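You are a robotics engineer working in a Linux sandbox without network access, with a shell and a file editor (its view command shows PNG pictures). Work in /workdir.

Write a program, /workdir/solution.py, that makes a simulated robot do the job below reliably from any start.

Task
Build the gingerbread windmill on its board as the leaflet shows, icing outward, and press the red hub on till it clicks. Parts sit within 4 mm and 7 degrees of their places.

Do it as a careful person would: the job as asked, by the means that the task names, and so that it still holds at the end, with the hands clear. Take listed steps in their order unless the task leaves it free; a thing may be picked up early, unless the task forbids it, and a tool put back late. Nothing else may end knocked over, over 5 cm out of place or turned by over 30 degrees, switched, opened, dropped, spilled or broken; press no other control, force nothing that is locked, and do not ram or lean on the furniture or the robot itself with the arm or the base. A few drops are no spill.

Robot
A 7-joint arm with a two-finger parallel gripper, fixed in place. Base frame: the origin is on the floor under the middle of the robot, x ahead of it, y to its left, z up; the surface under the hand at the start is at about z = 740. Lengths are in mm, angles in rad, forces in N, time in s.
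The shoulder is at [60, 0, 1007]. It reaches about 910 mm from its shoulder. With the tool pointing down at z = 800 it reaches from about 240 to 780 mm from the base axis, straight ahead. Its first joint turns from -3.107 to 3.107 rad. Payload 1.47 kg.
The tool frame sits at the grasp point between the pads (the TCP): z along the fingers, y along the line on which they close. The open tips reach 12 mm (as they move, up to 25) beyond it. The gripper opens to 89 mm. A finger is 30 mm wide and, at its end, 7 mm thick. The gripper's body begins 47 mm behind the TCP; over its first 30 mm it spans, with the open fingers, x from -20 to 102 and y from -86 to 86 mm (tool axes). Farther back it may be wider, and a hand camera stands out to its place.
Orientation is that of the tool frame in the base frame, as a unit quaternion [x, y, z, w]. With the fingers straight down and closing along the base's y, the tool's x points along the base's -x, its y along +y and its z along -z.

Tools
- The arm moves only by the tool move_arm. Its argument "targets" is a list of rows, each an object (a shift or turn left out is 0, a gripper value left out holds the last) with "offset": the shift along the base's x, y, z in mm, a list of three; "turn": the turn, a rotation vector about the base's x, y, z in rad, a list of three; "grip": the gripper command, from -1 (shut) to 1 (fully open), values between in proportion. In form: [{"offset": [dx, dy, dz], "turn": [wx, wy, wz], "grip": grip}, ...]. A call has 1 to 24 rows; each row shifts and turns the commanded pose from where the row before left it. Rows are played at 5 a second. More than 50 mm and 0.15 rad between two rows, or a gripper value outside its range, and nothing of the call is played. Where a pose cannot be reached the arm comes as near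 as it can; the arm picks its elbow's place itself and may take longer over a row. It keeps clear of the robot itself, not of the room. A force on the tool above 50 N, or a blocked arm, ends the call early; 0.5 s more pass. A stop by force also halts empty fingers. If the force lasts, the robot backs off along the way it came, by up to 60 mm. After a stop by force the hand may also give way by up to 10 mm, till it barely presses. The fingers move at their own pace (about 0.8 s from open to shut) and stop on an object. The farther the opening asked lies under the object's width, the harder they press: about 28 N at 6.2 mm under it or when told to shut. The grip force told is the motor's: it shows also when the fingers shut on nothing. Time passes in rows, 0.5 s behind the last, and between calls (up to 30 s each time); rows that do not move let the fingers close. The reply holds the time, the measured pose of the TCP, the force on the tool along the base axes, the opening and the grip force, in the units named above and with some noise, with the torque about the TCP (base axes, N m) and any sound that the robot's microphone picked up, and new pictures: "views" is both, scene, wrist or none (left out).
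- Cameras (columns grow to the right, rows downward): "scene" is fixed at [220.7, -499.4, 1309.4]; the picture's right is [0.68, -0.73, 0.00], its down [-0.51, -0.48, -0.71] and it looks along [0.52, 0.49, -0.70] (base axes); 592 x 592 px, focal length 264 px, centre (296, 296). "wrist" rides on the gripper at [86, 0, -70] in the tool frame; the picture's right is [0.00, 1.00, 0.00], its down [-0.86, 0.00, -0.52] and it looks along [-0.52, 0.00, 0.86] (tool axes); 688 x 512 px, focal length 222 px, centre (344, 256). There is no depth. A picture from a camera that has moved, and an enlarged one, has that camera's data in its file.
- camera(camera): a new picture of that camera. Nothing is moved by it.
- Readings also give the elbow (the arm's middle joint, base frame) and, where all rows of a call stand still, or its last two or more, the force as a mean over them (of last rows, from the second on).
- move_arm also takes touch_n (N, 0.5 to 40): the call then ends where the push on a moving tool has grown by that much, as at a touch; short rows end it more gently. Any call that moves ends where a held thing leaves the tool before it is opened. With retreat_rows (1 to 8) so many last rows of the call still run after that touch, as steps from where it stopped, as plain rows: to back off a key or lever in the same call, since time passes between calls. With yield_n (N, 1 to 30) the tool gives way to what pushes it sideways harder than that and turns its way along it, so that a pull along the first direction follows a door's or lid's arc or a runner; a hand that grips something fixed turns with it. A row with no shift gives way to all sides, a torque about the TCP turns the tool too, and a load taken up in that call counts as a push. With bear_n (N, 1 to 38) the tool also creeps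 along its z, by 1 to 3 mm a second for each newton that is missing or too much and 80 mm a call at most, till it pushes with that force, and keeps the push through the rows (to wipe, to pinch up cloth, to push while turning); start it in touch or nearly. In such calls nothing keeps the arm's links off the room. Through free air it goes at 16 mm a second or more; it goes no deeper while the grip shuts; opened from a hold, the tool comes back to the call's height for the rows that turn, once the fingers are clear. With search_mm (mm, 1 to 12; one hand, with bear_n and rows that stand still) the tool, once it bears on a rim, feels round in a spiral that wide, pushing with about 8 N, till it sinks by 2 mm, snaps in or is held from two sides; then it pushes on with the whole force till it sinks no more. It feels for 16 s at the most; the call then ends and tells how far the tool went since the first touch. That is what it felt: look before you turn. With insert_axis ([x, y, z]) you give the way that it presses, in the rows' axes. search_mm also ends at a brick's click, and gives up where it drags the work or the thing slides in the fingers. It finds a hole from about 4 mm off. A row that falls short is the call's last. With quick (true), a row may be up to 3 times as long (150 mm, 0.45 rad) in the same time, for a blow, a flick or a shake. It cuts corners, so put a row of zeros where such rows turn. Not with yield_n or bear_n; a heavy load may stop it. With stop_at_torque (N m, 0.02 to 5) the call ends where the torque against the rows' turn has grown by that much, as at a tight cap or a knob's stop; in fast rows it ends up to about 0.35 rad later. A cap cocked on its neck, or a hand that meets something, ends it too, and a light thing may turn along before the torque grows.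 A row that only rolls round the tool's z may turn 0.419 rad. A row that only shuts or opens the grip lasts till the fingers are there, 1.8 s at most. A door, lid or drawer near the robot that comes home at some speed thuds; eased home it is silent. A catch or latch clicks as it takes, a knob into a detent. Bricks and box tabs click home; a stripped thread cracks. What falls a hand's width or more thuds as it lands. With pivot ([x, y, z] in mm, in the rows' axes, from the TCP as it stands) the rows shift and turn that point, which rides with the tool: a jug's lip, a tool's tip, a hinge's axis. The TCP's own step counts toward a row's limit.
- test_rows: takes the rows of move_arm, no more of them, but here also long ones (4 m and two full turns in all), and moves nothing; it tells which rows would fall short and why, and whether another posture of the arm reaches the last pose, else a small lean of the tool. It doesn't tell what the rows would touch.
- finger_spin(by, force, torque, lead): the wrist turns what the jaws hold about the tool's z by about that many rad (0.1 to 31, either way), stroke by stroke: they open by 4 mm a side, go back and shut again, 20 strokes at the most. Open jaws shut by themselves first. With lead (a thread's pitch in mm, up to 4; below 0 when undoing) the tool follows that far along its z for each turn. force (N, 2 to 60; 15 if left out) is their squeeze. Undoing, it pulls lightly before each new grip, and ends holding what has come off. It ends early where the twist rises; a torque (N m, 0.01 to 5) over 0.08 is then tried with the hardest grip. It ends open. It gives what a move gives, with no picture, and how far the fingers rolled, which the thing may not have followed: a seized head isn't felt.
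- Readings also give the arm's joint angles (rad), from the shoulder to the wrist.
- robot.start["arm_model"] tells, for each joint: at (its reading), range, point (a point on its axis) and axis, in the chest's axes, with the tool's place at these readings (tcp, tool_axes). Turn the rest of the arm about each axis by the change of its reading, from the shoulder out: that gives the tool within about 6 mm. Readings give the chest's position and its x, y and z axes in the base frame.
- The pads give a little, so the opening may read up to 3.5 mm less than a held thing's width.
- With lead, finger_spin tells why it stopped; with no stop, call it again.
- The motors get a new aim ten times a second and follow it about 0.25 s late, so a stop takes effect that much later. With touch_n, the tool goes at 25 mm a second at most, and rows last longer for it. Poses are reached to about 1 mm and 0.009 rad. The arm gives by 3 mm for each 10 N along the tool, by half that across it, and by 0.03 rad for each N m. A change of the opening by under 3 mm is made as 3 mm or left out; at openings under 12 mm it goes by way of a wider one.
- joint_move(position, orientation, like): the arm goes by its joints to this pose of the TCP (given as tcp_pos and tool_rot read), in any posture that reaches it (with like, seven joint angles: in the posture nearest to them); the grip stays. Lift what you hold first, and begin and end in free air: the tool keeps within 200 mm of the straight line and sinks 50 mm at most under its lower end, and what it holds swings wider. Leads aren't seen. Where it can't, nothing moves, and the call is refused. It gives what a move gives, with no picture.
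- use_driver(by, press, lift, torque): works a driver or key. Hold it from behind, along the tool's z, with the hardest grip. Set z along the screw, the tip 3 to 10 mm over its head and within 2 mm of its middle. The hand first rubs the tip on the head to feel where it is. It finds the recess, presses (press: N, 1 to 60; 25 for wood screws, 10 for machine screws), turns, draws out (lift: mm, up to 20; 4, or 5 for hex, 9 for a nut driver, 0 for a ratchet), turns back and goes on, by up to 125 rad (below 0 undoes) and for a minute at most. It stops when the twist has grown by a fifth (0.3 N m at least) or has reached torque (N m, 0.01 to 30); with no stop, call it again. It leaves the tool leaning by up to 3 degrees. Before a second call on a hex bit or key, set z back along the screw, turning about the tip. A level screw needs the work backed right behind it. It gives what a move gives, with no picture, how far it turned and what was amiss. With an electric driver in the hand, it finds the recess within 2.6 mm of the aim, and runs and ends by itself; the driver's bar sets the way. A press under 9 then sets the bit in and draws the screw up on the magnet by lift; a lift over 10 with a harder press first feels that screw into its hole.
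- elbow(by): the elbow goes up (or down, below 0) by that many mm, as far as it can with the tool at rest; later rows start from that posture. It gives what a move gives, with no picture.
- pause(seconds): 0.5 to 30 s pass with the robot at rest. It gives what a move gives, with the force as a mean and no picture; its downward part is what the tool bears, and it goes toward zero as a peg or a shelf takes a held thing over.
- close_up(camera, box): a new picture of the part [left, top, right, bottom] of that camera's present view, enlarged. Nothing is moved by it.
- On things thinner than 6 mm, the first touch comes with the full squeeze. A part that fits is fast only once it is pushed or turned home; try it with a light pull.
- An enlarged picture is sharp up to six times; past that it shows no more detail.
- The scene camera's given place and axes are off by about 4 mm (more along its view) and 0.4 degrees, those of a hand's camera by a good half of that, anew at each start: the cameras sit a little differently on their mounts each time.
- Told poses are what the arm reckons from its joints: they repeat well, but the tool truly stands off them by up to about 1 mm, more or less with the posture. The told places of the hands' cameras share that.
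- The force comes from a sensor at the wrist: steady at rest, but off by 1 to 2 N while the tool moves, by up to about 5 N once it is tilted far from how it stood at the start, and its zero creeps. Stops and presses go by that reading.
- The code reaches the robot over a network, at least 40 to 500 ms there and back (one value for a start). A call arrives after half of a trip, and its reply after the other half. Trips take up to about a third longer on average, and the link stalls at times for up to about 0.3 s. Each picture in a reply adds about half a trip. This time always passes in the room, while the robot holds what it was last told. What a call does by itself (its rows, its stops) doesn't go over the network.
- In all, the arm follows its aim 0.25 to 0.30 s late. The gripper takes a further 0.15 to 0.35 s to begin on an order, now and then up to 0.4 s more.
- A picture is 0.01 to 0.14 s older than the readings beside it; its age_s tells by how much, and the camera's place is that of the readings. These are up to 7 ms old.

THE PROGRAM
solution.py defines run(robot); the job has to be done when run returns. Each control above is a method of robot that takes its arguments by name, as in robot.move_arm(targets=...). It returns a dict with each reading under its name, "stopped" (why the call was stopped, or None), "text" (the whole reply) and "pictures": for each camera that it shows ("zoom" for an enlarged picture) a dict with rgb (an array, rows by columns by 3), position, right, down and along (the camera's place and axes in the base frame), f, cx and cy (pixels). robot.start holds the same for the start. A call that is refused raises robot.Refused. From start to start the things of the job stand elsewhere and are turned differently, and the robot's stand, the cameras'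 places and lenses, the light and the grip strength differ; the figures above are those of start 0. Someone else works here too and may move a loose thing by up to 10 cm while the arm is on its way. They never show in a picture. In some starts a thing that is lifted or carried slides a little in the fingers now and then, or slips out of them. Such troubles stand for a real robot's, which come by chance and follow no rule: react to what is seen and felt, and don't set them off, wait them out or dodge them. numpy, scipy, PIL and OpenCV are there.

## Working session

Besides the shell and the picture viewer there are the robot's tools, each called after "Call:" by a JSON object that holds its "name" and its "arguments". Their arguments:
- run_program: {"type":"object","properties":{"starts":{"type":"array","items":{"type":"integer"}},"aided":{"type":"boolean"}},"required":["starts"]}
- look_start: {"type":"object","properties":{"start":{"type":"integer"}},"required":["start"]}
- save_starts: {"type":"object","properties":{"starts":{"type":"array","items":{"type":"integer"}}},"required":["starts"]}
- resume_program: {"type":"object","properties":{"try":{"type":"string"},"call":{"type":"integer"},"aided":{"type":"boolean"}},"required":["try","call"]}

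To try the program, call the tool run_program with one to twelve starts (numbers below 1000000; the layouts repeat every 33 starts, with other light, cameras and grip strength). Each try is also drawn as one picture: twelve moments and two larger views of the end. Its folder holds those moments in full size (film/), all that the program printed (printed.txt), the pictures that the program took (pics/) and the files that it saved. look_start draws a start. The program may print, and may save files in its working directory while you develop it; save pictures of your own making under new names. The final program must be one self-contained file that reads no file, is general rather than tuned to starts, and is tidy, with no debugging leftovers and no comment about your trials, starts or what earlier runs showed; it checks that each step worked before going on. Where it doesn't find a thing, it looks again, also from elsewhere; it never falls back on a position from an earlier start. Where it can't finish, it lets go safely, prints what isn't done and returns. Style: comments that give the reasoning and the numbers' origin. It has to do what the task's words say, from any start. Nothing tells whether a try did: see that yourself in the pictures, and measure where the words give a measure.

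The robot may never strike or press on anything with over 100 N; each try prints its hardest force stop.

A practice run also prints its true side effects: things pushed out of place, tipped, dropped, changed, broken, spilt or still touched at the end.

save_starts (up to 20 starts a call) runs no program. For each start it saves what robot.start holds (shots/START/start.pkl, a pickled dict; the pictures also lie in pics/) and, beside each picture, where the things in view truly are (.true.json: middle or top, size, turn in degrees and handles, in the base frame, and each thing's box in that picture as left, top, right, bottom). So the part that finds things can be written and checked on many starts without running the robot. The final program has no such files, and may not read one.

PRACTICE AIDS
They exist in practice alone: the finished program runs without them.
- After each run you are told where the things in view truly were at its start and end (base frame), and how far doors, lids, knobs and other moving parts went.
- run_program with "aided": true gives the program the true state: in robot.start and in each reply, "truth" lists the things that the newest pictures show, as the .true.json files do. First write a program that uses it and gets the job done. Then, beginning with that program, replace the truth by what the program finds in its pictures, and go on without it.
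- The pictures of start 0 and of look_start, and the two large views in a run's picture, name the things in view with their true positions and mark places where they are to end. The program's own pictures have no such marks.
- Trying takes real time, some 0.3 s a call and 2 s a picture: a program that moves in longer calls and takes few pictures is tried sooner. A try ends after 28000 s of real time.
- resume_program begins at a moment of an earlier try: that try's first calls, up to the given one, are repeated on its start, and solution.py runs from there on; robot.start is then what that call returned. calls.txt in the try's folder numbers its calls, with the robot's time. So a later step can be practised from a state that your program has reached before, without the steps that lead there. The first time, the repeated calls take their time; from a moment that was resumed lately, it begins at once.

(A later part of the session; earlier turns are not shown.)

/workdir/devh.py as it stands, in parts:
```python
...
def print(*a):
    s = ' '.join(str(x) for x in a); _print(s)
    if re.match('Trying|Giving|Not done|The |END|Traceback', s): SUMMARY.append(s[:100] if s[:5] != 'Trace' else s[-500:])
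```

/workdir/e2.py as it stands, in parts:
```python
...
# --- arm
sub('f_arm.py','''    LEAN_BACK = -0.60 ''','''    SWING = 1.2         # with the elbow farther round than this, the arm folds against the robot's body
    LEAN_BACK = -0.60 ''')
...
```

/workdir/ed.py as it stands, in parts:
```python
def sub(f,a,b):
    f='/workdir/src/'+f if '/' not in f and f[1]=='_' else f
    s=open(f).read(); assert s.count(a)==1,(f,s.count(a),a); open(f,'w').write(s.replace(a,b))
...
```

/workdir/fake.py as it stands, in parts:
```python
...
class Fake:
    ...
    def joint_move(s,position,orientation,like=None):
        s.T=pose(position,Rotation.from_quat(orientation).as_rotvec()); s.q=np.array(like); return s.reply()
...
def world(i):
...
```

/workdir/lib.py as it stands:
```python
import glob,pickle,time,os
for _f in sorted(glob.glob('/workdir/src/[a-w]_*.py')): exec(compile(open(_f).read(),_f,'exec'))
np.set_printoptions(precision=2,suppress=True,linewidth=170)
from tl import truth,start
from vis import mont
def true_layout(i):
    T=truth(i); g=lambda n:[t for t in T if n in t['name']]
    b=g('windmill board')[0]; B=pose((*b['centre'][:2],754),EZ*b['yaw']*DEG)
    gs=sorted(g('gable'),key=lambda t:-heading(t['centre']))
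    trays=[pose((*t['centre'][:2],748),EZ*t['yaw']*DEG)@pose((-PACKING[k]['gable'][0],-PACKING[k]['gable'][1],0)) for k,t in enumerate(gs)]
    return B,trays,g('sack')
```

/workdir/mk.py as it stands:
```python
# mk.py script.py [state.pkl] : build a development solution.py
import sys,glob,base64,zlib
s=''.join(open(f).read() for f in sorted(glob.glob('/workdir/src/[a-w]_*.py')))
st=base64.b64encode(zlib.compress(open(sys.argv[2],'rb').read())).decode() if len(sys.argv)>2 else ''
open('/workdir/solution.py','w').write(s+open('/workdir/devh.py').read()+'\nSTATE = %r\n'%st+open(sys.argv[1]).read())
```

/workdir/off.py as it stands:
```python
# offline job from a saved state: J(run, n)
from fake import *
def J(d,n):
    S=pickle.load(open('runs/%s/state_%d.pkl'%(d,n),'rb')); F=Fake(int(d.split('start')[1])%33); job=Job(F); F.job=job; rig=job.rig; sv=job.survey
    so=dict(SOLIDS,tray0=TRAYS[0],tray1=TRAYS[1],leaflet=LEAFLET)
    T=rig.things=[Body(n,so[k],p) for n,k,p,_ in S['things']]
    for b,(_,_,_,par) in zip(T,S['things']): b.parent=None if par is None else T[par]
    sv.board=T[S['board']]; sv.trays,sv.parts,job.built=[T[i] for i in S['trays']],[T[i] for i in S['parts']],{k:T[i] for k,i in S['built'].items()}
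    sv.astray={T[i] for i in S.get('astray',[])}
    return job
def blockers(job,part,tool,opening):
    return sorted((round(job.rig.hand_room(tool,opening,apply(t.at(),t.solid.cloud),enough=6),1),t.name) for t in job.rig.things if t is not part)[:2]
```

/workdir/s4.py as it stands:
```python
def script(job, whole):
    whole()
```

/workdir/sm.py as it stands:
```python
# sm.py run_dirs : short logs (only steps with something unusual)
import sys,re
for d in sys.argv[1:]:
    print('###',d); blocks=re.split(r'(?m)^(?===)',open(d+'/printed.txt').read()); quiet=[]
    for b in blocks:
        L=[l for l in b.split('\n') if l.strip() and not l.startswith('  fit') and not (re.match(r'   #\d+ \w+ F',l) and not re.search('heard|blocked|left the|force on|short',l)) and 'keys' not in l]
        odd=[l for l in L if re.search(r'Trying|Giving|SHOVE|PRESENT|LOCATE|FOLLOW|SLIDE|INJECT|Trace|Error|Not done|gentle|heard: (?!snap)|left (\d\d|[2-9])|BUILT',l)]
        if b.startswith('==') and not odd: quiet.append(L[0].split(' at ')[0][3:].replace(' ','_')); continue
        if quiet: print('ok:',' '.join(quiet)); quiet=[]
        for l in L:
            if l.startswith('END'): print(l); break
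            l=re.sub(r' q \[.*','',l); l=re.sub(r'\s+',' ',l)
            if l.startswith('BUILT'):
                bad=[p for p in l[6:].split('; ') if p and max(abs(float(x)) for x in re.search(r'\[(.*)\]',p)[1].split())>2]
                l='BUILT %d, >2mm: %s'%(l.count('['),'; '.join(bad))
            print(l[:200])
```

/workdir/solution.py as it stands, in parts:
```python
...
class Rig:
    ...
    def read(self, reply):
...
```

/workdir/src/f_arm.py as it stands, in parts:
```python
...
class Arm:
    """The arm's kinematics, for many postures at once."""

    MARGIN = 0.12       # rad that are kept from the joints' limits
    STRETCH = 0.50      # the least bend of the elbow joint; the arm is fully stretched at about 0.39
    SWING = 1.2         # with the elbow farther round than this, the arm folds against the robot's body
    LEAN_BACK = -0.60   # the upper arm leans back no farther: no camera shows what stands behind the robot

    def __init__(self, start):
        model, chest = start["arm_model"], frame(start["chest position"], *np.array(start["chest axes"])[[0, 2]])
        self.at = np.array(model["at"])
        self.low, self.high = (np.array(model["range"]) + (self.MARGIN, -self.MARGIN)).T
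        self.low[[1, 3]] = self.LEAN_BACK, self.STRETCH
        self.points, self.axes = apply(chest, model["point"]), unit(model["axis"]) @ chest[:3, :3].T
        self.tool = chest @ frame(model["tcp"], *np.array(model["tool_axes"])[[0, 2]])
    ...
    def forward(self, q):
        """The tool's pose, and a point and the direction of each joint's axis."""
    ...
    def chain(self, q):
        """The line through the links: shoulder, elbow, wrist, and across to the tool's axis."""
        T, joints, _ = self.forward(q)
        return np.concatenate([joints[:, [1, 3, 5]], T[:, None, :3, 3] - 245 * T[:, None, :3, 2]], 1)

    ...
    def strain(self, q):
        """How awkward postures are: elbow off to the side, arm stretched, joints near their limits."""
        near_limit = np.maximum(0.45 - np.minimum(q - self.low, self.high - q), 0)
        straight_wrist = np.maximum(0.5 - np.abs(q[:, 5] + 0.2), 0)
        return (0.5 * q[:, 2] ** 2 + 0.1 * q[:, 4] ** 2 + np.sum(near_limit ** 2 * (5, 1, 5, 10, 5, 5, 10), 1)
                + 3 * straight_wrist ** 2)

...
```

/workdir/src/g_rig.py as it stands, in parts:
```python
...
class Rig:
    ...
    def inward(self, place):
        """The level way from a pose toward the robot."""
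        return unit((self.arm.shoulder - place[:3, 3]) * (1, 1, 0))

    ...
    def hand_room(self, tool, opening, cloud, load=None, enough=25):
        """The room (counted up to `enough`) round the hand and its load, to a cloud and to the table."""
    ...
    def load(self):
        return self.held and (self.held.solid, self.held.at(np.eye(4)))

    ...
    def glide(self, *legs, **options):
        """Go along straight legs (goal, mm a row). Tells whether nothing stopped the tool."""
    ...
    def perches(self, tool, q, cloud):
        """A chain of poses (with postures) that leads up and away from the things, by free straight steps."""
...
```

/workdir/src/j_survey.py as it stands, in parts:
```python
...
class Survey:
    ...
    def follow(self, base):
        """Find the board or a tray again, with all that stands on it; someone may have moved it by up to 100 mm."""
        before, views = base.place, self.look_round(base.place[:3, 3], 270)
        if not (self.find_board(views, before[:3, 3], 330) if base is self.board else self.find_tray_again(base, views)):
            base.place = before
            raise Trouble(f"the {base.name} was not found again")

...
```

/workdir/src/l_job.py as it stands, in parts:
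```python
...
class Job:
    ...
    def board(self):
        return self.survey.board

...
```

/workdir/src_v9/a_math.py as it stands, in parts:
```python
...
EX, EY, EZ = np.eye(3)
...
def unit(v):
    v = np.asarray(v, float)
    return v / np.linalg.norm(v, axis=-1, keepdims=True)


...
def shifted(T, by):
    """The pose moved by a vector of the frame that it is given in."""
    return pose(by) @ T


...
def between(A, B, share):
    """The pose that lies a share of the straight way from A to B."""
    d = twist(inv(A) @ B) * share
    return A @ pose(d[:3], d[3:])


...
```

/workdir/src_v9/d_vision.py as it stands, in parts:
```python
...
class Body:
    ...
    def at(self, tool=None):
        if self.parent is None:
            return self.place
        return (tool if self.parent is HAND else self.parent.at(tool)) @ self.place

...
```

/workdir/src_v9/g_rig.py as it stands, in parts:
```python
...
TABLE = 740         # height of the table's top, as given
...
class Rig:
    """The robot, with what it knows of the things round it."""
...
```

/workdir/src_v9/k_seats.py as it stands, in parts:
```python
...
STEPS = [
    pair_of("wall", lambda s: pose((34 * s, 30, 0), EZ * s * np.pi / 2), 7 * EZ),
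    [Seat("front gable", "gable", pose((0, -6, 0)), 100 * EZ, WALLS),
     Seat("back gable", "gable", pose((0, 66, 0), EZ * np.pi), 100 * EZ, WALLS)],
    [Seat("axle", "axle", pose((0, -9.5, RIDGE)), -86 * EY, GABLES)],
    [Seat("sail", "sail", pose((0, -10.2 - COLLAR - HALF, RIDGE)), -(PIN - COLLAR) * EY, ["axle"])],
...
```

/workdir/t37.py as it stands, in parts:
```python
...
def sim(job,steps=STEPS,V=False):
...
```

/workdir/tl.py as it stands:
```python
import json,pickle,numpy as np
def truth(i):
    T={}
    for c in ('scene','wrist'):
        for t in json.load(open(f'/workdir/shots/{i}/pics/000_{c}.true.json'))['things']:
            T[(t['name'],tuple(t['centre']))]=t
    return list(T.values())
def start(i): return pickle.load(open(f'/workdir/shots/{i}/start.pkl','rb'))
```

```bash
cd /workdir; export OMP_NUM_THREADS=1; cat > t38.py <<'E'
from t37 import *
tr=Rig.travel
def travel(s,goal,q,look=None):
    try: tr(s,goal,q,look)
    except NoWay as e:
        cloud=s.cloud()[::3]; ends=s.perches(goal,q,cloud); tool,q=ends[-1]; inward=s.inward(tool)
        print('tool x',tool[:3,0],'z',tool[:3,2],'board',job.board.at()[:3,3],job.board.at()[:3,1],q)
        ways = unit([EZ, EZ + inward, EZ - inward, EZ + np.cross(EZ, inward), EZ - np.cross(EZ, inward), inward + EZ / 4, EZ + 0.4 * inward, EZ - 0.4 * inward, -tool[:3, 2]])
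        goals = np.array([shifted(tool, way * 45) for way in ways]); p,ok=s.arm.follow(goals, np.tile(q, (len(goals), 1)))
        for w,g,pp,o in zip(ways,goals,p,ok): print(w,o,pp,[round(s.hand_room(between(tool,g,k),s.opening,cloud,s.load(),40),1) for k in (0,.2,.45,.7,1)])
        raise KeyError
Rig.travel=travel
for i in (15,17,0):
    job=world(i) if i else J('046_start0',255); job.rig.glide((shifted(job.rig.tool,EZ*max(1,TABLE+370-job.rig.tool[2,3])),45))
    try: print(sim(job,STEPS[:8] if i==15 else STEPS[:3]))
    except KeyError: pass
E
python3 t38.py | uniq
```

```text
tool x [0.97 0.03 0.26] z [ 0.26  0.01 -0.97] board [484.   1. 754.] [-0.03  1.    0.  ] [ 0.54 -0.6  -0.34  2.9  -0.44  0.59  0.54]
[0. 0. 1.] False [ 0.15 -0.6   0.12  2.85 -0.02  0.66  0.24] [12.0, 12.0, 12.0, 12.0, 12.0]
[-0.69 -0.16  0.71] False [ 0.14 -0.6   0.11  2.94 -0.06  0.61  0.26] [12.0, 17.6, 25.0, 32.6, 40]
[0.69 0.16 0.71] True [ 0.59 -0.54 -0.35  2.76 -0.39  0.67  0.51] [12.0, 6.5, 1.9, -4.5, -5.5]
[ 0.16 -0.69  0.71] False [-0.17 -0.6   0.36  2.87  0.3   0.63 -0.1 ] [12.0, 9.5, 7.9, 8.4, 9.7]
[-0.16  0.69  0.71] False [ 0.2  -0.6   0.19  2.84  0.04  0.66  0.31] [12.0, 15.4, 21.0, 25.4, 32.3]
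[-0.94 -0.22  0.24] False [ 0.16 -0.6   0.07  3.   -0.11  0.54  0.3 ] [12.0, 19.7, 30.1, 40, 40]
[-0.36 -0.09  0.93] False [ 0.11 -0.6   0.15  2.89 -0.    0.63  0.22] [12.0, 14.9, 18.6, 22.5, 27.2]
[0.36 0.09 0.93] True [ 0.31 -0.6  -0.06  2.8  -0.14  0.69  0.33] [12.0, 9.1, 5.5, 2.7, 1.0]
[-0.26 -0.01  0.97] False [ 0.12 -0.6   0.16  2.88  0.01  0.64  0.23] [12.0, 14.2, 16.9, 19.7, 23.1]
tool x [ 0.94  0.05 -0.34] z [-0.34 -0.02 -0.94] board [382. -63. 754.] [1.   0.05 0.  ] [-0.16 -0.2  -0.01  2.45 -0.08  1.24 -0.18]
[0. 0. 1.] False [ 0.13 -0.6  -0.33  2.64 -0.24  1.47 -0.09] [5.2, 8.0, 8.0, 8.0, 8.1]
[-0.67  0.24  0.71] False [-0.31 -0.6   0.1   2.75 -0.07  1.41 -0.27] [5.2, 11.8, 21.2, 28.5, 37.3]
[ 0.67 -0.24  0.71] True [-0.2  -0.48 -0.05  2.59 -0.12  1.37 -0.24] [5.2, 2.1, -5.2, -12.3, -11.6]
[-0.24 -0.67  0.71] False [-0.1  -0.6  -0.23  2.68 -0.24  1.41 -0.24] [5.2, 10.5, 13.6, 16.6, 20.8]
[0.24 0.67 0.71] True [-0.14 -0.59  0.01  2.66 -0.06  1.41 -0.16] [5.2, 5.5, 2.4, -0.6, -3.1]
[-0.91  0.33  0.24] False [-0.29 -0.6   0.08  2.82 -0.08  1.35 -0.25] [5.2, 8.4, 16.6, 25.1, 38.3]
[-0.35  0.13  0.93] False [-0.37 -0.6   0.14  2.7  -0.05  1.43 -0.31] [5.2, 11.1, 14.9, 18.8, 23.4]
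[ 0.35 -0.13  0.93] True [-0.2  -0.55 -0.04  2.61 -0.12  1.42 -0.24] [5.2, 4.9, 1.1, -2.8, -5.8]
[0.34 0.02 0.94] True [-0.19 -0.56 -0.03  2.61 -0.11  1.43 -0.23] [5.2, 4.9, 1.1, -2.8, -5.3]
tool x [-0.87 -0.01 -0.5 ] z [ 0.5   0.01 -0.87] board [455.09  44.17 754.45] [-1.   -0.01 -0.  ] [ 0.19 -0.33 -0.53  2.92 -2.07 -0.03 -1.44]
[0. 0. 1.] True [-0.88 -0.55  0.51  2.8  -2.13 -0.54 -1.2 ] [8.1, 17.1, 28.3, 39.5, 40]
[-0.71 -0.02  0.71] True [-0.69 -0.6   0.3   2.9  -2.24 -0.48 -1.15] [8.1, 14.4, 22.3, 30.3, 39.8]
[0.71 0.02 0.71] True [-0.77 -0.36  0.49  2.71 -2.2  -0.38 -1.1 ] [8.1, 14.4, 22.3, 30.3, 39.8]
[ 0.02 -0.71  0.71] True [-0.81 -0.43  0.32  2.82 -2.14 -0.45 -1.37] [8.1, 14.4, 22.5, 31.9, 39.9]
[-0.02  0.71  0.71] True [-0.82 -0.58  0.61  2.83 -2.07 -0.49 -1.12] [8.1, 14.4, 22.4, 24.7, 15.3]
[-0.97 -0.03  0.24] True [-0.69 -0.6   0.25  3.01 -2.11 -0.43 -1.36] [8.1, 10.2, 12.9, 15.7, 18.9]
[-0.37 -0.01  0.93] True [-0.83 -0.6   0.44  2.86 -2.16 -0.54 -1.2 ] [8.1, 16.4, 26.8, 37.3, 40]
[0.37 0.01 0.93] True [-0.87 -0.47  0.54  2.75 -2.15 -0.48 -1.16] [8.1, 16.4, 26.8, 37.2, 40]
[-0.5  -0.01  0.87] True [-0.77 -0.6   0.39  2.87 -2.2  -0.52 -1.17] [8.1, 15.8, 25.5, 35.3, 40]
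```

```bash
cd /workdir; export OMP_NUM_THREADS=1; python3 - <<'E'
from tl import start
import numpy as np
print(np.round([start(i)['joint angles'][1] for i in range(33)],2)); print(np.array([start(i)['elbow'] for i in range(33)]).min(0))
from PIL import Image
import glob
fs=[sorted(glob.glob('runs/%s/film/*'%d))[3] for d in ('046_start17','043_start54','042_start48','042_start51','043_start61','043_start57')]
ims=[Image.open(f).convert('RGB') for f in fs]; print(ims[0].size); w=440; h=int(ims[0].height*w/ims[0].width)
o=Image.new('RGB',(3*w,2*h))
for k,i in enumerate(ims): o.paste(i.resize((w,h)),(k%3*w,k//3*h))
o.save('m.png')
E
```

```text
[-0.5  -0.66 -0.19 -0.03 -0.76 -0.82 -0.74 -0.71 -0.75 -0.59 -0.16 -0.24
 -0.24 -0.18 -0.82 -0.24 -0.   -0.26 -0.44 -0.37 -0.08 -0.59 -0.46 -0.84
 -0.5  -0.61 -0.83 -0.17 -0.56 -0.86 -0.32  0.01 -0.72]
[  14.9 -202.  1221. ]
(640, 400)
```

View /workdir/m.png

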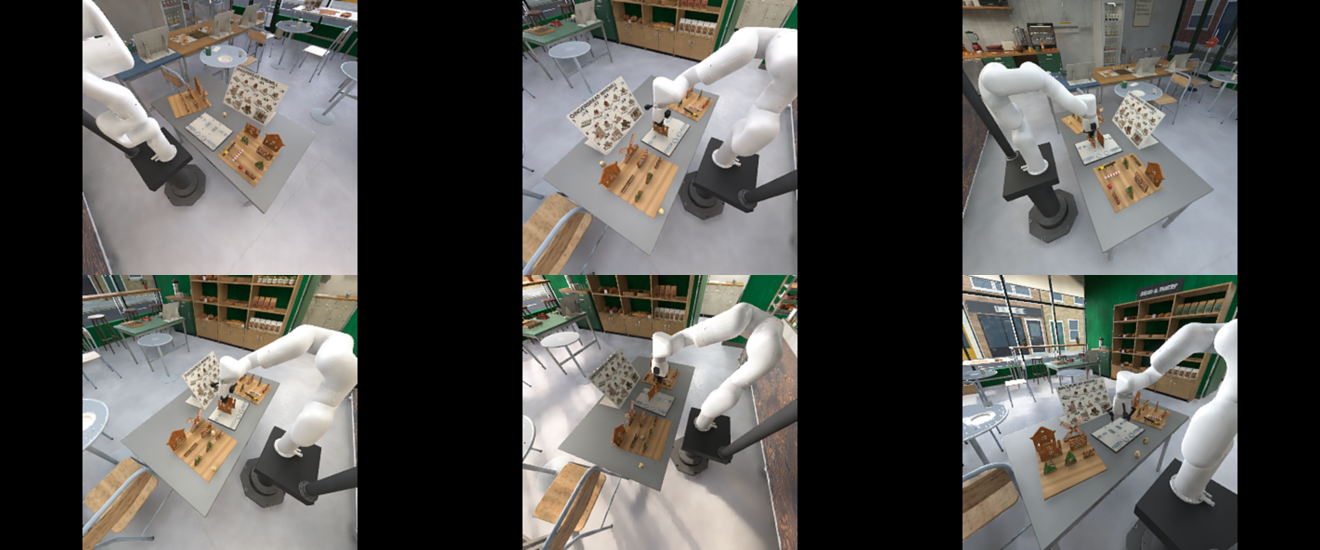

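```bash
cd /workdir; export OMP_NUM_THREADS=1; cat > s9.py <<'E'
def script(job, whole):
    rig = job.rig; r = rig.robot.r
    rig.glide((shifted(rig.tool, EZ * max(1, TABLE + 370 - rig.tool[2, 3])), 45))
    for q1 in (0, 0.35, -0.35, 0.7):
        for q2 in (-0.3, -0.5, -0.6, -0.7, -0.8, -0.9, -1.05):
            q = np.array([q1, q2, 0, 1.75 - q2 * .9, 0, 1.2, 0.]); T = rig.arm.forward(q[None])[0][0]
            if T[2, 3] < 960: print('low', T[:3, 3]); continue
            try:
                a = r.joint_move(position=T[:3, 3].tolist(), like=q.tolist(), orientation=Rotation.from_matrix(T[:3, :3]).as_quat().tolist())
                print(q1, q2, T[:3, 3].round(), np.array(a['joint angles']) - q, np.round(a['elbow']), a['stopped'] or '')
            except r.Refused as e: print(q1, q2, 'REFUSED', str(e)[:100])
E
python3 - <<'E'
from fake import *
job=world(17); arm=job.rig.arm
for q2 in (-.3,-.6,-.9,-1.05):
    q=np.array([0,q2,0,1.75-q2*.9,0,1.2,0.]); print(q2,arm.forward(q[None])[0][0][:3,3].round(),arm.chain(q[None])[0].round().tolist())
E
python3 mk.py s9.py
```

```text
-0.3 [ 502.    0. 1104.] [[60.0, 0.0, 1007.0], [24.0, 0.0, 1303.0], [374.0, -0.0, 1328.0], [448.0, 0.0, 1343.0]]
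-0.6 [ 422.    0. 1095.] [[60.0, 0.0, 1007.0], [-62.0, 0.0, 1279.0], [287.0, -0.0, 1315.0], [361.0, 0.0, 1332.0]]
-0.9 [ 353.    0. 1061.] [[60.0, 0.0, 1007.0], [-137.0, 0.0, 1230.0], [211.0, -0.0, 1277.0], [285.0, 0.0, 1297.0]]
-1.05 [ 324.    0. 1037.] [[60.0, 0.0, 1007.0], [-168.0, 0.0, 1198.0], [179.0, -0.0, 1250.0], [253.0, 0.0, 1271.0]]
```

Call:
{"name": "run_program", "arguments": {"starts": [17]}}

```text
start 17: the program ran to its end; ended at 44 s after 29 calls; force stops 0; side effects: none; picture: runs/047_start17/film.png
truly, at the start (base frame, mm): iced windmill board middle [382.0, -63.0, 750.0], turned -87.0 degrees; gingerbread wall middle [536.0, 356.0, 798.0], turned -108.0 degrees; gingerbread gable middle [621.0, 342.0, 823.0], turned -108.0 degrees; gingerbread roof middle [489.0, 214.0, 785.0], turned -108.0 degrees; forked gingerbread tree middle [464.0, 406.0, 784.0], turned -108.0 degrees; pointed gingerbread tree middle [432.0, 312.0, 794.0], turned -108.0 degrees; gingerbread fence middle [401.0, 217.0, 769.0], turned -108.0 degrees; marzipan sack middle [499.0, 354.0, 767.0], turned 97.0 degrees; gingerbread wall middle [564.0, -313.0, 798.0], turned -88.0 degrees; gingerbread gable middle [570.0, -468.0, 823.0], turned -88.0 degrees; gingerbread roof middle [485.0, -471.0, 785.0], turned -88.0 degrees; forked gingerbread tree middle [480.0, -321.0, 784.0], turned -88.0 degrees; pointed gingerbread tree middle [401.0, -494.0, 794.0], turned -88.0 degrees; gingerbread fence middle [321.0, -487.0, 769.0], turned -88.0 degrees; marzipan sack middle [569.0, -50.0, 759.0], turned -106.0 degrees; gingerbread sail cross middle [569.0, 184.0, 822.0], turned -108.0 degrees
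truly, at the end (base frame, mm): iced windmill board middle [382.0, -63.0, 750.0], turned -87.0 degrees; gingerbread wall middle [536.0, 356.0, 798.0], turned -108.0 degrees; gingerbread gable middle [621.0, 342.0, 823.0], turned -108.0 degrees; gingerbread roof middle [489.0, 214.0, 785.0], turned -108.0 degrees; forked gingerbread tree middle [464.0, 406.0, 784.0], turned -108.0 degrees; pointed gingerbread tree middle [432.0, 312.0, 794.0], turned -108.0 degrees; gingerbread fence middle [401.0, 217.0, 769.0], turned -108.0 degrees; marzipan sack middle [499.0, 354.0, 767.0], turned 97.0 degrees; gingerbread wall middle [564.0, -313.0, 798.0], turned -88.0 degrees; gingerbread gable middle [570.0, -468.0, 823.0], turned -88.0 degrees; gingerbread roof middle [485.0, -471.0, 785.0], turned -88.0 degrees; forked gingerbread tree middle [480.0, -321.0, 784.0], turned -88.0 degrees; pointed gingerbread tree middle [401.0, -494.0, 794.0], turned -88.0 degrees; gingerbread fence middle [321.0, -487.0, 769.0], turned -88.0 degrees; marzipan sack middle [569.0, -50.0, 759.0], turned -106.0 degrees; gingerbread sail cross middle [569.0, 184.0, 822.0], turned -108.0 degrees
```

```bash
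cd /workdir; cut -c1-150 runs/047_start17/printed.txt | head -34
```

```text
0 -0.3 [ 502.    0. 1104.] [-0.02 -0.    0.01  0.    0.01 -0.   -0.01] [  23.    1. 1302.] 
0 -0.5 [ 448.    0. 1101.] [-0.02 -0.    0.01  0.    0.01  0.   -0.01] [ -34.    2. 1289.] 
0 -0.6 [ 422.    0. 1095.] [-0.01  0.    0.01  0.    0.01  0.   -0.01] [ -62.    2. 1279.] 
0 -0.7 [ 398.    0. 1086.] [-0.01 -0.    0.01  0.    0.01 -0.   -0.01] [ -89.    3. 1265.] 
0 -0.8 [ 374.    0. 1075.] [-0.01 -0.    0.01  0.    0.01 -0.   -0.01] [-114.    3. 1248.] 
0 -0.9 [ 353.    0. 1061.] [-0.01  0.01  0.01 -0.    0.01  0.01 -0.01] [-136.    3. 1231.] 
0 -1.05 [ 324.    0. 1037.] [-0.01  0.    0.01 -0.    0.01  0.   -0.01] [-167.    3. 1199.] 
0.35 -0.3 [ 476.  152. 1104.] [-0.02 -0.    0.01  0.    0.   -0.   -0.  ] [  25.  -11. 1302.] 
0.35 -0.5 [ 425.  133. 1101.] [-0.02  0.    0.01 -0.    0.01  0.   -0.01] [ -29.  -30. 1290.] 
0.35 -0.6 [ 400.  124. 1095.] [-0.02  0.01  0.01 -0.    0.01  0.   -0.01] [ -54.  -39. 1279.] 
0.35 -0.7 [ 377.  116. 1086.] [-0.02  0.    0.02 -0.    0.01  0.   -0.01] [ -80.  -47. 1265.] 
0.35 -0.8 [ 355.  108. 1075.] [-0.02  0.    0.01 -0.    0.01  0.   -0.01] [-104.  -56. 1249.] 
0.35 -0.9 [ 335.  100. 1061.] [-0.02  0.    0.02 -0.    0.01  0.   -0.01] [-126.  -63. 1231.] 
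0.35 -1.05 [ 308.   91. 1037.] [-0.02 -0.    0.01  0.    0.02 -0.   -0.01] [-156.  -74. 1198.] 
-0.35 -0.3 [ 476. -152. 1104.] [ 0.01  0.   -0.01 -0.   -0.01  0.    0.01] [  25.   12. 1302.] 
-0.35 -0.5 [ 425. -133. 1101.] [ 0.01  0.   -0.01 -0.   -0.01  0.    0.01] [ -28.   31. 1290.] 
-0.35 -0.6 [ 400. -124. 1095.] [ 0.01  0.01 -0.01 -0.   -0.01  0.    0.01] [ -54.   40. 1279.] 
-0.35 -0.7 [ 377. -116. 1086.] [ 0.01  0.   -0.01 -0.   -0.01  0.    0.01] [ -80.   49. 1265.] 
-0.35 -0.8 [ 355. -108. 1075.] [ 0.01  0.01 -0.01 -0.01 -0.01  0.    0.01] [-103.   57. 1250.] 
-0.35 -0.9 [ 335. -100. 1061.] [ 0.01  0.01 -0.01 -0.   -0.01 -0.    0.01] [-125.   64. 1231.] 
-0.35 -1.05 [ 308.  -91. 1037.] [ 0.01 -0.   -0.01  0.   -0.01 -0.    0.01] [-156.   75. 1198.] 
0.7 -0.3 [ 398.  285. 1104.] [-0.01  0.    0.01 -0.    0.01  0.   -0.01] [  32.  -22. 1302.] 
0.7 -0.5 [ 357.  250. 1101.] [-0.02  0.    0.01 -0.    0.01  0.   -0.01] [ -13.  -59. 1290.] 
0.7 -0.6 [ 337.  233. 1095.] [-0.02  0.01  0.01 -0.    0.01  0.   -0.01] [ -34.  -76. 1279.] 
0.7 -0.7 [ 318.  218. 1086.] [-0.02  0.    0.01 -0.    0.01  0.   -0.01] [ -56.  -93. 1265.] 
0.7 -0.8 [ 300.  203. 1075.] [-0.02  0.    0.01  0.    0.01 -0.   -0.01] [ -75. -108. 1249.] 
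0.7 -0.9 [ 284.  189. 1061.] [-0.02  0.    0.01 -0.    0.02  0.   -0.01] [ -93. -123. 1230.] 
0.7 -1.05 [ 262.  170. 1037.] [-0.02 -0.    0.01  0.    0.02 -0.   -0.02] [-119. -143. 1197.] 
BUILT 
END call 1 t 1.1
END call 1 t 1.1
                                                                                                                                                      
```

```bash
cd /workdir; export OMP_NUM_THREADS=1; python3 - <<'E'
from ed import *
sub('f_arm.py',"LEAN_BACK = -0.60   # the upper arm leans back no farther: no camera shows what stands behind the robot","LEAN_BACK = -0.95   # the elbow stays over the robot's own stand: no camera shows what is behind that")
sub('f_arm.py',"near_limit ** 2 * (5, 1, 5, 10, 5, 5, 10)","near_limit ** 2 * (5, 4, 5, 10, 5, 5, 10)")
E
(timeout 520 python3 t37.py $(seq 0 16) > a.txt 2>&1 &  timeout 520 python3 t37.py $(seq 17 32) > b.txt 2>&1; wait); cat a.txt b.txt | uniq | grep -v "^[0-9]*  [0-9]*s"
```

```text
0 axle 3.4 18s
2 SLIDE right point 46s
6 right sack 2.3; left sack 2.4 25s
9 sack via rest 34s
10 left sack 2.3; right sack 2.9 31s
17 left sack 2.4 33s
20 right sack 2.8 20s
21 right sack 2.6 26s
22 sack via rest; bare spot 2.8 30s
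25 SLIDE back gable; back gable 2.5 47s
30 front gable 2.8 28s
32 back gable 2.8; right fence 2.4 32s
```

```bash
cd /workdir; export OMP_NUM_THREADS=1; python3 mk.py s4.py; python3 -c "import ast;ast.parse(open('solution.py').read())"; du -sh runs; df -h /workdir | tail -1
```

```text
8.0G	runs
/dev/vda        252G  9.6G   72G  12% /
```

Call:
{"name": "run_program", "arguments": {"starts": [50,43,62,63,64,65]}}

```text
start 50: the program ran to its end; ended at 1231 s after 735 calls; force stops 0; side effects: none; picture: runs/048_start50/film.png
truly, at the start (base frame, mm): iced windmill board middle [382.0, -63.0, 750.0], turned -87.0 degrees; gingerbread wall middle [536.0, 356.0, 798.0], turned -108.0 degrees; gingerbread gable middle [621.0, 342.0, 823.0], turned -108.0 degrees; gingerbread roof middle [489.0, 214.0, 785.0], turned -108.0 degrees; forked gingerbread tree middle [464.0, 407.0, 784.0], turned -108.0 degrees; pointed gingerbread tree middle [432.0, 312.0, 794.0], turned -108.0 degrees; gingerbread fence middle [401.0, 217.0, 769.0], turned -108.0 degrees; marzipan sack middle [499.0, 354.0, 767.0], turned 97.0 degrees; gingerbread wall middle [565.0, -313.0, 798.0], turned -88.0 degrees; gingerbread gable middle [570.0, -468.0, 823.0], turned -88.0 degrees; gingerbread roof middle [485.0, -471.0, 785.0], turned -88.0 degrees; forked gingerbread tree middle [480.0, -321.0, 784.0], turned -88.0 degrees; pointed gingerbread tree middle [401.0, -494.0, 794.0], turned -88.0 degrees; gingerbread fence middle [321.0, -487.0, 769.0], turned -88.0 degrees; marzipan sack middle [570.0, -49.0, 759.0], turned -106.0 degrees; gingerbread sail cross middle [569.0, 184.0, 822.0], turned -108.0 degrees
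truly, at the end (base frame, mm): iced windmill board middle [382.0, -63.0, 750.0], turned -87.0 degrees; gingerbread wall middle [410.0, -27.0, 804.0], turned -177.0 degrees; gingerbread gable middle [377.0, -63.0, 829.0], turned -87.0 degrees; gingerbread roof middle [410.0, -28.0, 882.0], turned -177.0 degrees; forked gingerbread tree middle [422.0, 47.0, 790.0], turned -87.0 degrees; pointed gingerbread tree middle [433.0, -170.0, 800.0], turned -177.0 degrees; gingerbread fence middle [302.0, 37.0, 775.0], turned -87.0 degrees; marzipan sack middle [298.0, -37.0, 773.0], turned -24.0 degrees; gingerbread wall middle [415.0, -95.0, 804.0], turned 3.0 degrees; gingerbread gable middle [449.0, -59.0, 829.0], turned 93.0 degrees; gingerbread roof middle [414.0, -93.0, 882.0], turned 3.0 degrees; forked gingerbread tree middle [432.0, -169.0, 790.0], turned -87.0 degrees; pointed gingerbread tree middle [422.0, 48.0, 800.0], turned 4.0 degrees; gingerbread fence middle [312.0, -169.0, 775.0], turned -87.0 degrees; marzipan sack middle [301.0, -96.0, 773.0], turned -162.0 degrees; gingerbread sail cross middle [347.0, -65.0, 871.0], turned -176.0 degrees
all 735 t 1230.8

start 43: the program ran to its end; ended at 472 s after 234 calls; force stops 0; side effects: none; picture: runs/048_start43/film.png
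truly, at the start (base frame, mm): iced windmill board middle [390.0, 38.0, 750.0], turned -93.0 degrees; gingerbread wall middle [471.0, 436.0, 798.0], turned -93.0 degrees; gingerbread gable middle [556.0, 445.0, 823.0], turned -93.0 degrees; gingerbread roof middle [464.0, 286.0, 785.0], turned -93.0 degrees; forked gingerbread tree middle [387.0, 465.0, 784.0], turned -93.0 degrees; pointed gingerbread tree middle [382.0, 365.0, 794.0], turned -93.0 degrees; gingerbread fence middle [378.0, 265.0, 769.0], turned -93.0 degrees; marzipan sack middle [413.0, 537.0, 759.0], turned 33.0 degrees; gingerbread wall middle [532.0, -213.0, 798.0], turned -89.0 degrees; gingerbread gable middle [536.0, -368.0, 823.0], turned -89.0 degrees; gingerbread roof middle [451.0, -370.0, 785.0], turned -89.0 degrees; forked gingerbread tree middle [447.0, -220.0, 784.0], turned -89.0 degrees; pointed gingerbread tree middle [366.0, -392.0, 794.0], turned -89.0 degrees; gingerbread fence middle [286.0, -384.0, 769.0], turned -89.0 degrees; marzipan sack middle [291.0, 421.0, 767.0], turned -156.0 degrees; gingerbread sail cross middle [548.0, 279.0, 822.0], turned -93.0 degrees
truly, at the end (base frame, mm): iced windmill board middle [390.0, 38.0, 750.0], turned -93.0 degrees; gingerbread wall middle [418.0, 2.0, 804.0], turned -3.0 degrees; gingerbread gable middle [456.0, 33.0, 829.0], turned 88.0 degrees; gingerbread roof middle [463.0, 286.0, 785.0], turned -93.0 degrees; forked gingerbread tree middle [387.0, 465.0, 784.0], turned -93.0 degrees; pointed gingerbread tree middle [382.0, 365.0, 794.0], turned -93.0 degrees; gingerbread fence middle [377.0, 259.0, 769.0], turned -93.0 degrees; marzipan sack middle [413.0, 537.0, 759.0], turned 33.0 degrees; gingerbread wall middle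 [421.0, 70.0, 804.0], turned 176.0 degrees; gingerbread gable middle [383.0, 38.0, 829.0], turned -93.0 degrees; gingerbread roof middle [451.0, -370.0, 785.0], turned -89.0 degrees; forked gingerbread tree middle [447.0, -220.0, 784.0], turned -89.0 degrees; pointed gingerbread tree middle [366.0, -392.0, 794.0], turned -89.0 degrees; gingerbread fence middle [286.0, -384.0, 769.0], turned -89.0 degrees; marzipan sack middle [291.0, 421.0, 767.0], turned -156.0 degrees; gingerbread sail cross middle [401.0, 207.0, 783.0], turned -163.0 degrees
arm near the robot's body); the commanded pose 
Not done: sail not in its place, hub not in its place, left roof not in its place, right roof not in
END call 232 t 472.2

start 62: the program ran to its end; ended at 1342 s after 729 calls; force stops 0; side effects: none; picture: runs/048_start62/film.png
truly, at the start (base frame, mm): iced windmill board middle [474.0, -36.0, 750.0], turned 11.0 degrees; gingerbread wall middle [523.0, 353.0, 798.0], turned -97.0 degrees; gingerbread gable middle [609.0, 355.0, 823.0], turned -97.0 degrees; gingerbread roof middle [504.0, 204.0, 785.0], turned -97.0 degrees; forked gingerbread tree middle [442.0, 389.0, 784.0], turned -97.0 degrees; pointed gingerbread tree middle [429.0, 289.0, 794.0], turned -97.0 degrees; gingerbread fence middle [417.0, 190.0, 769.0], turned -97.0 degrees; marzipan sack middle [250.0, 192.0, 759.0], turned -81.0 degrees; gingerbread wall middle [572.0, -267.0, 798.0], turned -85.0 degrees; gingerbread gable middle [585.0, -422.0, 823.0], turned -85.0 degrees; gingerbread roof middle [501.0, -429.0, 785.0], turned -85.0 degrees; forked gingerbread tree middle [488.0, -280.0, 784.0], turned -85.0 degrees; pointed gingerbread tree middle [418.0, -456.0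, 794.0], turned -85.0 degrees; gingerbread fence middle [337.0, -453.0, 769.0], turned -85.0 degrees; marzipan sack middle [563.0, 498.0, 759.0], turned -62.0 degrees; gingerbread sail cross middle [588.0, 191.0, 822.0], turned -97.0 degrees
truly, at the end (base frame, mm): iced windmill board middle [474.0, -36.0, 750.0], turned 11.0 degrees; gingerbread wall middle [502.0, -1.0, 804.0], turned 100.0 degrees; gingerbread gable middle [475.0, -42.0, 829.0], turned 10.0 degrees; gingerbread roof middle [500.0, -2.0, 882.0], turned 100.0 degrees; forked gingerbread tree middle [567.0, 60.0, 761.0], turned -169.0 degrees; pointed gingerbread tree middle [485.0, 385.0, 794.0], turned 83.0 degrees; gingerbread fence middle [417.0, 190.0, 769.0], turned -97.0 degrees; marzipan sack middle [250.0, 192.0, 759.0], turned -81.0 degrees; gingerbread wall middle [435.0, -13.0, 804.0], turned -80.0 degrees; gingerbread gable middle [462.0, 29.0, 829.0], turned -169.0 degrees; gingerbread roof middle [437.0, -12.0, 882.0], turned -80.0 degrees; forked gingerbread tree middle [359.0, -11.0, 790.0], turned 11.0 degrees; pointed gingerbread tree middle [417.0, -456.0, 794.0], turned -85.0 degrees; gingerbread fence middle [337.0, -453.0, 769.0], turned -85.0 degrees; marzipan sack middle [563.0, 498.0, 759.0], turned -62.0 degrees; gingerbread sail cross middle [481.0, -75.0, 871.0], turned -170.0 degrees
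one: left point not in its place, right point not in its place, left fence not in its place, ri
END call 721 t 1342.2

start 63: the program ran to its end; ended at 1591 s after 756 calls; force stops 0; side effects: none; picture: runs/048_start63/film.png
truly, at the start (base frame, mm): iced windmill board middle [475.0, 344.0, 750.0], turned 43.0 degrees; gingerbread wall middle [120.0, 661.0, 798.0], turned -36.0 degrees; gingerbread gable middle [159.0, 738.0, 823.0], turned -36.0 degrees; gingerbread roof middle [241.0, 573.0, 785.0], turned -36.0 degrees; forked gingerbread tree middle [50.0, 607.0, 784.0], turned -36.0 degrees; pointed gingerbread tree middle [130.0, 548.0, 794.0], turned -36.0 degrees; gingerbread fence middle [211.0, 490.0, 769.0], turned -36.0 degrees; marzipan sack middle [148.0, 425.0, 767.0], turned -161.0 degrees; gingerbread wall middle [745.0, 249.0, 798.0], turned -57.0 degrees; gingerbread gable middle [830.0, 119.0, 823.0], turned -57.0 degrees; gingerbread roof middle [759.0, 73.0, 785.0], turned -57.0 degrees; forked gingerbread tree middle [676.0, 198.0, 784.0], turned -57.0 degrees; pointed gingerbread tree middle [699.0, 9.0, 794.0], turned -57.0 degrees; gingerbread fence middle [627.0, -27.0, 769.0], turned -57.0 degrees; marzipan sack middle [240.0, 328.0, 759.0], turned -134.0 degrees; gingerbread sail cross middle [293.0, 640.0, 822.0], turned -36.0 degrees
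truly, at the end (base frame, mm): iced windmill board middle [475.0, 344.0, 750.0], turned 43.0 degrees; gingerbread wall middle [430.0, 342.0, 804.0], turned -46.0 degrees; gingerbread gable middle [430.0, 392.0, 829.0], turned -137.0 degrees; gingerbread roof middle [431.0, 343.0, 882.0], turned -47.0 degrees; forked gingerbread tree middle [366.0, 302.0, 790.0], turned 44.0 degrees; pointed gingerbread tree middle [523.0, 451.0, 800.0], turned -47.0 degrees; gingerbread fence middle [601.0, 360.0, 775.0], turned -137.0 degrees; marzipan sack middle [148.0, 424.0, 767.0], turned -161.0 degrees; gingerbread wall middle [479.0, 388.0, 804.0], turned 134.0 degrees; gingerbread gable middle [479.0, 339.0, 829.0], turned 43.0 degrees; gingerbread roof middle [479.0, 387.0, 882.0], turned 133.0 degrees; forked gingerbread tree middle [523.0, 451.0, 790.0], turned -137.0 degrees; pointed gingerbread tree middle [366.0, 303.0, 800.0], turned -47.0 degrees; gingerbread fence middle [452.0, 219.0, 775.0], turned -137.0 degrees; marzipan sack middle [240.0, 328.0, 759.0], turned -134.0 degrees; gingerbread sail cross middle [500.0, 317.0, 871.0], turned 43.0 degrees
ot in its place, right sack not in its place
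END call 750 t 1590.7

start 64: the program ran to its end; ended at 1314 s after 792 calls; force stops 0; side effects: none; picture: runs/048_start64/film.png
truly, at the start (base frame, mm): iced windmill board middle [439.0, 41.0, 750.0], turned 97.0 degrees; gingerbread wall middle [536.0, 460.0, 798.0], turned -96.0 degrees; gingerbread gable middle [622.0, 464.0, 823.0], turned -96.0 degrees; gingerbread roof middle [520.0, 311.0, 785.0], turned -96.0 degrees; forked gingerbread tree middle [455.0, 494.0, 784.0], turned -96.0 degrees; pointed gingerbread tree middle [444.0, 394.0, 794.0], turned -96.0 degrees; gingerbread fence middle [433.0, 295.0, 769.0], turned -96.0 degrees; marzipan sack middle [331.0, 290.0, 767.0], turned -72.0 degrees; gingerbread wall middle [630.0, -280.0, 798.0], turned -101.0 degrees; gingerbread gable middle [599.0, -432.0, 823.0], turned -101.0 degrees; gingerbread roof middle [516.0, -415.0, 785.0], turned -101.0 degrees; forked gingerbread tree middle [546.0, -268.0, 784.0], turned -101.0 degrees; pointed gingerbread tree middle [429.0, -418.0, 794.0], turned -101.0 degrees; gingerbread fence middle [352.0, -392.0, 769.0], turned -101.0 degrees; marzipan sack middle [417.0, 484.0, 767.0], turned 126.0 degrees; gingerbread sail cross middle [605.0, 299.0, 822.0], turned -96.0 degrees
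truly, at the end (base frame, mm): iced windmill board middle [439.0, 41.0, 750.0], turned 97.0 degrees; gingerbread wall middle [414.0, 3.0, 804.0], turned 7.0 degrees; gingerbread gable middle [374.0, 32.0, 829.0], turned -83.0 degrees; gingerbread roof middle [406.0, 69.0, 882.0], turned -173.0 degrees; forked gingerbread tree middle [408.0, -73.0, 790.0], turned 97.0 degrees; pointed gingerbread tree middle [382.0, 141.0, 800.0], turned 7.0 degrees; gingerbread fence middle [527.0, -53.0, 775.0], turned -82.0 degrees; marzipan sack middle [517.0, 81.0, 773.0], turned -127.0 degrees; gingerbread wall middle [405.0, 70.0, 804.0], turned -173.0 degrees; gingerbread gable middle [445.0, 42.0, 829.0], turned 97.0 degrees; gingerbread roof middle [414.0, 5.0, 882.0], turned 7.0 degrees; forked gingerbread tree middle [382.0, 141.0, 790.0], turned -83.0 degrees; pointed gingerbread tree middle [409.0, -72.0, 800.0], turned -173.0 degrees; gingerbread fence middle [501.0, 152.0, 775.0], turned 98.0 degrees; marzipan sack middle [525.0, 21.0, 773.0], turned 97.0 degrees; gingerbread sail cross middle [477.0, 44.0, 871.0], turned -83.0 degrees
ying again: the sack slipped out of the fingers
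The windmill is built, and the hub has clicked.
END call 792 t 1313.6

start 65: the program ran to its end; ended at 1323 s after 763 calls; force stops 0; side effects: none; picture: runs/048_start65/film.png
truly, at the start (base frame, mm): iced windmill board middle [445.0, 412.0, 750.0], turned 49.0 degrees; gingerbread wall middle [187.0, 719.0, 798.0], turned -46.0 degrees; gingerbread gable middle [239.0, 788.0, 823.0], turned -46.0 degrees; gingerbread roof middle [290.0, 611.0, 785.0], turned -46.0 degrees; forked gingerbread tree middle [108.0, 678.0, 784.0], turned -46.0 degrees; pointed gingerbread tree middle [177.0, 606.0, 794.0], turned -46.0 degrees; gingerbread fence middle [246.0, 534.0, 769.0], turned -46.0 degrees; marzipan sack middle [239.0, 350.0, 759.0], turned -133.0 degrees; gingerbread wall middle [700.0, 263.0, 798.0], turned -47.0 degrees; gingerbread gable middle [807.0, 150.0, 823.0], turned -47.0 degrees; gingerbread roof middle [745.0, 91.0, 785.0], turned -47.0 degrees; forked gingerbread tree middle [642.0, 201.0, 784.0], turned -47.0 degrees; pointed gingerbread tree middle [697.0, 19.0, 794.0], turned -47.0 degrees; gingerbread fence middle [631.0, -29.0, 769.0], turned -47.0 degrees; marzipan sack middle [328.0, 240.0, 759.0], turned -117.0 degrees; gingerbread sail cross middle [354.0, 668.0, 822.0], turned -46.0 degrees
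truly, at the end (base frame, mm): iced windmill board middle [445.0, 412.0, 750.0], turned 49.0 degrees; gingerbread wall middle [445.0, 458.0, 804.0], turned 138.0 degrees; gingerbread gable middle [395.0, 457.0, 829.0], turned -131.0 degrees; gingerbread roof middle [444.0, 457.0, 882.0], turned 139.0 degrees; forked gingerbread tree middle [483.0, 524.0, 790.0], turned 49.0 degrees; pointed gingerbread tree middle [483.0, 524.0, 800.0], turned 139.0 degrees; gingerbread fence middle [434.0, 286.0, 775.0], turned 49.0 degrees; marzipan sack middle [487.0, 336.0, 773.0], turned 119.0 degrees; gingerbread wall middle [400.0, 407.0, 804.0], turned -42.0 degrees; gingerbread gable middle [449.0, 409.0, 829.0], turned 49.0 degrees; gingerbread roof middle [401.0, 409.0, 882.0], turned -41.0 degrees; forked gingerbread tree middle [341.0, 361.0, 790.0], turned -131.0 degrees; pointed gingerbread tree middle [341.0, 361.0, 800.0], turned -42.0 degrees; gingerbread fence middle [569.0, 440.0, 775.0], turned 49.0 degrees; marzipan sack middle [527.0, 380.0, 773.0], turned -103.0 degrees; gingerbread sail cross middle [473.0, 390.0, 871.0], turned -131.0 degrees
ll 761 t 1322.7
```

```bash
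cd /workdir; python3 sm.py runs/048_start43 runs/048_start62 runs/048_start63 | cut -c1-170 | uniq
```

```text
### runs/048_start43
ok: wall right_wall gable front_gable axle
== sail at call 207 t 418
 take sail w7 g 0.27 at [-28.21 0. 49.28] depth 35 cost 0.01 tilt 15
 put sail cost 0.12 tilt 105
Trying again: the sail may have slid in the fingers
 PRESENT
 #227 joint_move F [1. 0.1 2.6] open 7.2 stops so far: 1 | stopped: the arm was blocked (arm near the robot's body); the commanded pose is now the measured one
Giving up: the arm was stopped (the arm was blocked (arm near the robot's body); the commanded pose is now the measured one)
Not done: sail not in its place, hub not in its place, left roof not in its place, right roof not in its place, stick not in its place, left fork not in its place, right 
BUILT 5, >2mm: 
END call 232 t 472.2
### runs/048_start62
== wall at call 37 t 76
 take wall w7 g 0.00 at [ 0. 0. 93.] depth 32 cost 0.00 tilt 0
 put right wall cost 0.00 tilt 0
 left 5.0 open 6.8
 PRESENT
 left 0.6 open 6.8
ok: left_wall gable back_gable axle sail hub hub roof left_roof stick fork
== left fork at call 461 t 793
 take fork w7 g 0.20 at [ 0. 0. 65.] depth 32 cost 0.00 tilt 0
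 put left fork cost 1.13 tilt 0
Trying again: the fork may have slid in the fingers
 PRESENT
 left 1.4 open 6.8
ok: left_fork
== point at call 545 t 965
 take point w7 g 0.94 at [ 0. 0. 96.] depth 21 cost 0.00 tilt 0
 put right point cost 0.52 tilt 0
 left 32.9 open 6.5
 PRESENT
 left 33.9 open 6.5
 PRESENT
 left 11.6 open 6.5
 PRESENT
 left 12.4 open 6.5
 PRESENT
 left 2.2 open 6.5
 PRESENT
 left 3.1 open 6.5
 PRESENT
 left 3.7 open 6.5
 PRESENT
 left 3.0 open 6.5
Giving up: the point does not go into any place
Not done: left point not in its place, right point not in its place, left fence not in its place, right fence not in its place, left sack not in its place, right sack not
BUILT 12, >2mm: sail [-0.7 -4.5 -1.7] 2; hub [-0.3 -2.4 -0.8] 1
END call 721 t 1342.2
### runs/048_start63
ok: wall left_wall gable back_gable axle sail hub hub roof left_roof stick fork
== left fork at call 452 t 815
 take fork w7 g 0.37 at [-7.22 0. 65.57] depth 32 cost 0.00 tilt 15
 put left fork cost 0.04 tilt 15
Trying again: the fork may have slid in the fingers
 PRESENT
 left -0.5 open 6.5
ok: point left_point fence
== left fence at call 593 t 1076
 take fence w7 g 0.37 at [ 1.44 0. 44.01] depth 26 cost 0.09 tilt 15
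 put left fence cost 0.03 tilt 15
 left 0.2 open 6.8
 LOCATE sack near [149. 427. 740.] #623
 found at [148. 425. 767.] y [-0.04 1. 0. ] z [-0. -0. 1.] tray
 LOCATE sack near [ 42. 532. 740.] #645
Giving up: a sack was not found
Not done: left sack not in its place, right sack not in its place
BUILT 16, >2mm: 
END call 750 t 1590.7
```

```bash
cd /workdir; grep -n "" runs/048_start63/printed.txt | sed -n '/LOCATE sack near \[ 42/,$p' | cut -c1-150 | head -50; ls runs/048_start63/pics/*.png | head -5; python3 - <<'E'
from PIL import Image
import glob
fs=sorted(glob.glob('runs/048_start63/pics/*wrist.png'))[:4]; print(fs)
ims=[Image.open(f).convert('RGB') for f in fs]
o=Image.new('RGB',(2*688,2*512))
for k,i in enumerate(ims): o.paste(i,(k%2*688,k//2*512))
o.save('m.png')
E
```

```text
462: LOCATE sack near [ 42. 532. 740.] #645
463:  fit438 #655 sack[0.7 5.6 -1.3 -4.9 1.9 -0.4] | sup sack 0.10/552 c0.84 0.4s
464:  fit550 #675 sack[0.2 4.8 -0.4 -8.1 0.4 -0.2] | sup sack 0.09/596 c0.85 0.4s
465:  fit662 #685 sack[1.1 0.2 0.1 -2.1 1.1 -0.0] | sup sack 0.03/770 c0.90 0.5s
466:  fit774 #709 sack[-0.7 1.9 1.0 -3.7 -2.1 0.1] | sup sack 0.03/610 c0.88 0.4s
467:  fit886 #719 sack[1.5 -0.5 -0.5 3.4 3.1 0.0] | sup sack 0.04/765 c0.91 0.5s
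468:  fit998 #739 sack[2.2 5.7 -0.6 -8.6 1.9 0.8] | sup sack 0.09/571 c0.83 0.5s
469:  fit1110 #749 sack[0.8 -0.8 -0.1 5.5 1.1 -0.0] | sup sack 0.03/765 c0.92 0.4s
470:Giving up: a sack was not found
471:Not done: left sack not in its place, right sack not in its place
472:BUILT right wall [ 0. -0.2 0. ] 0; left wall [ 0.2 -0.8 -0.2] 0; front gable [ 0.2 -0.1 0.2] 1; back gable [ 0.2 -0.2 0.2] 1; axle [ 0.2 -1.5 -0. 
473:END call 750 t 1590.7
474:Trying again: the fork may have slid in the fingers
475:Giving up: a sack was not found
476:Not done: left sack not in its place, right sack not in its place
477:END call 750 t 1590.7
478:                                                                                                                                                  
runs/048_start63/pics/000_scene.png
runs/048_start63/pics/000_wrist.png
runs/048_start63/pics/006_wrist.png
runs/048_start63/pics/010_wrist.png
runs/048_start63/pics/013_wrist.png
['runs/048_start63/pics/000_wrist.png', 'runs/048_start63/pics/006_wrist.png', 'runs/048_start63/pics/010_wrist.png', 'runs/048_start63/pics/013_wrist.png']
```

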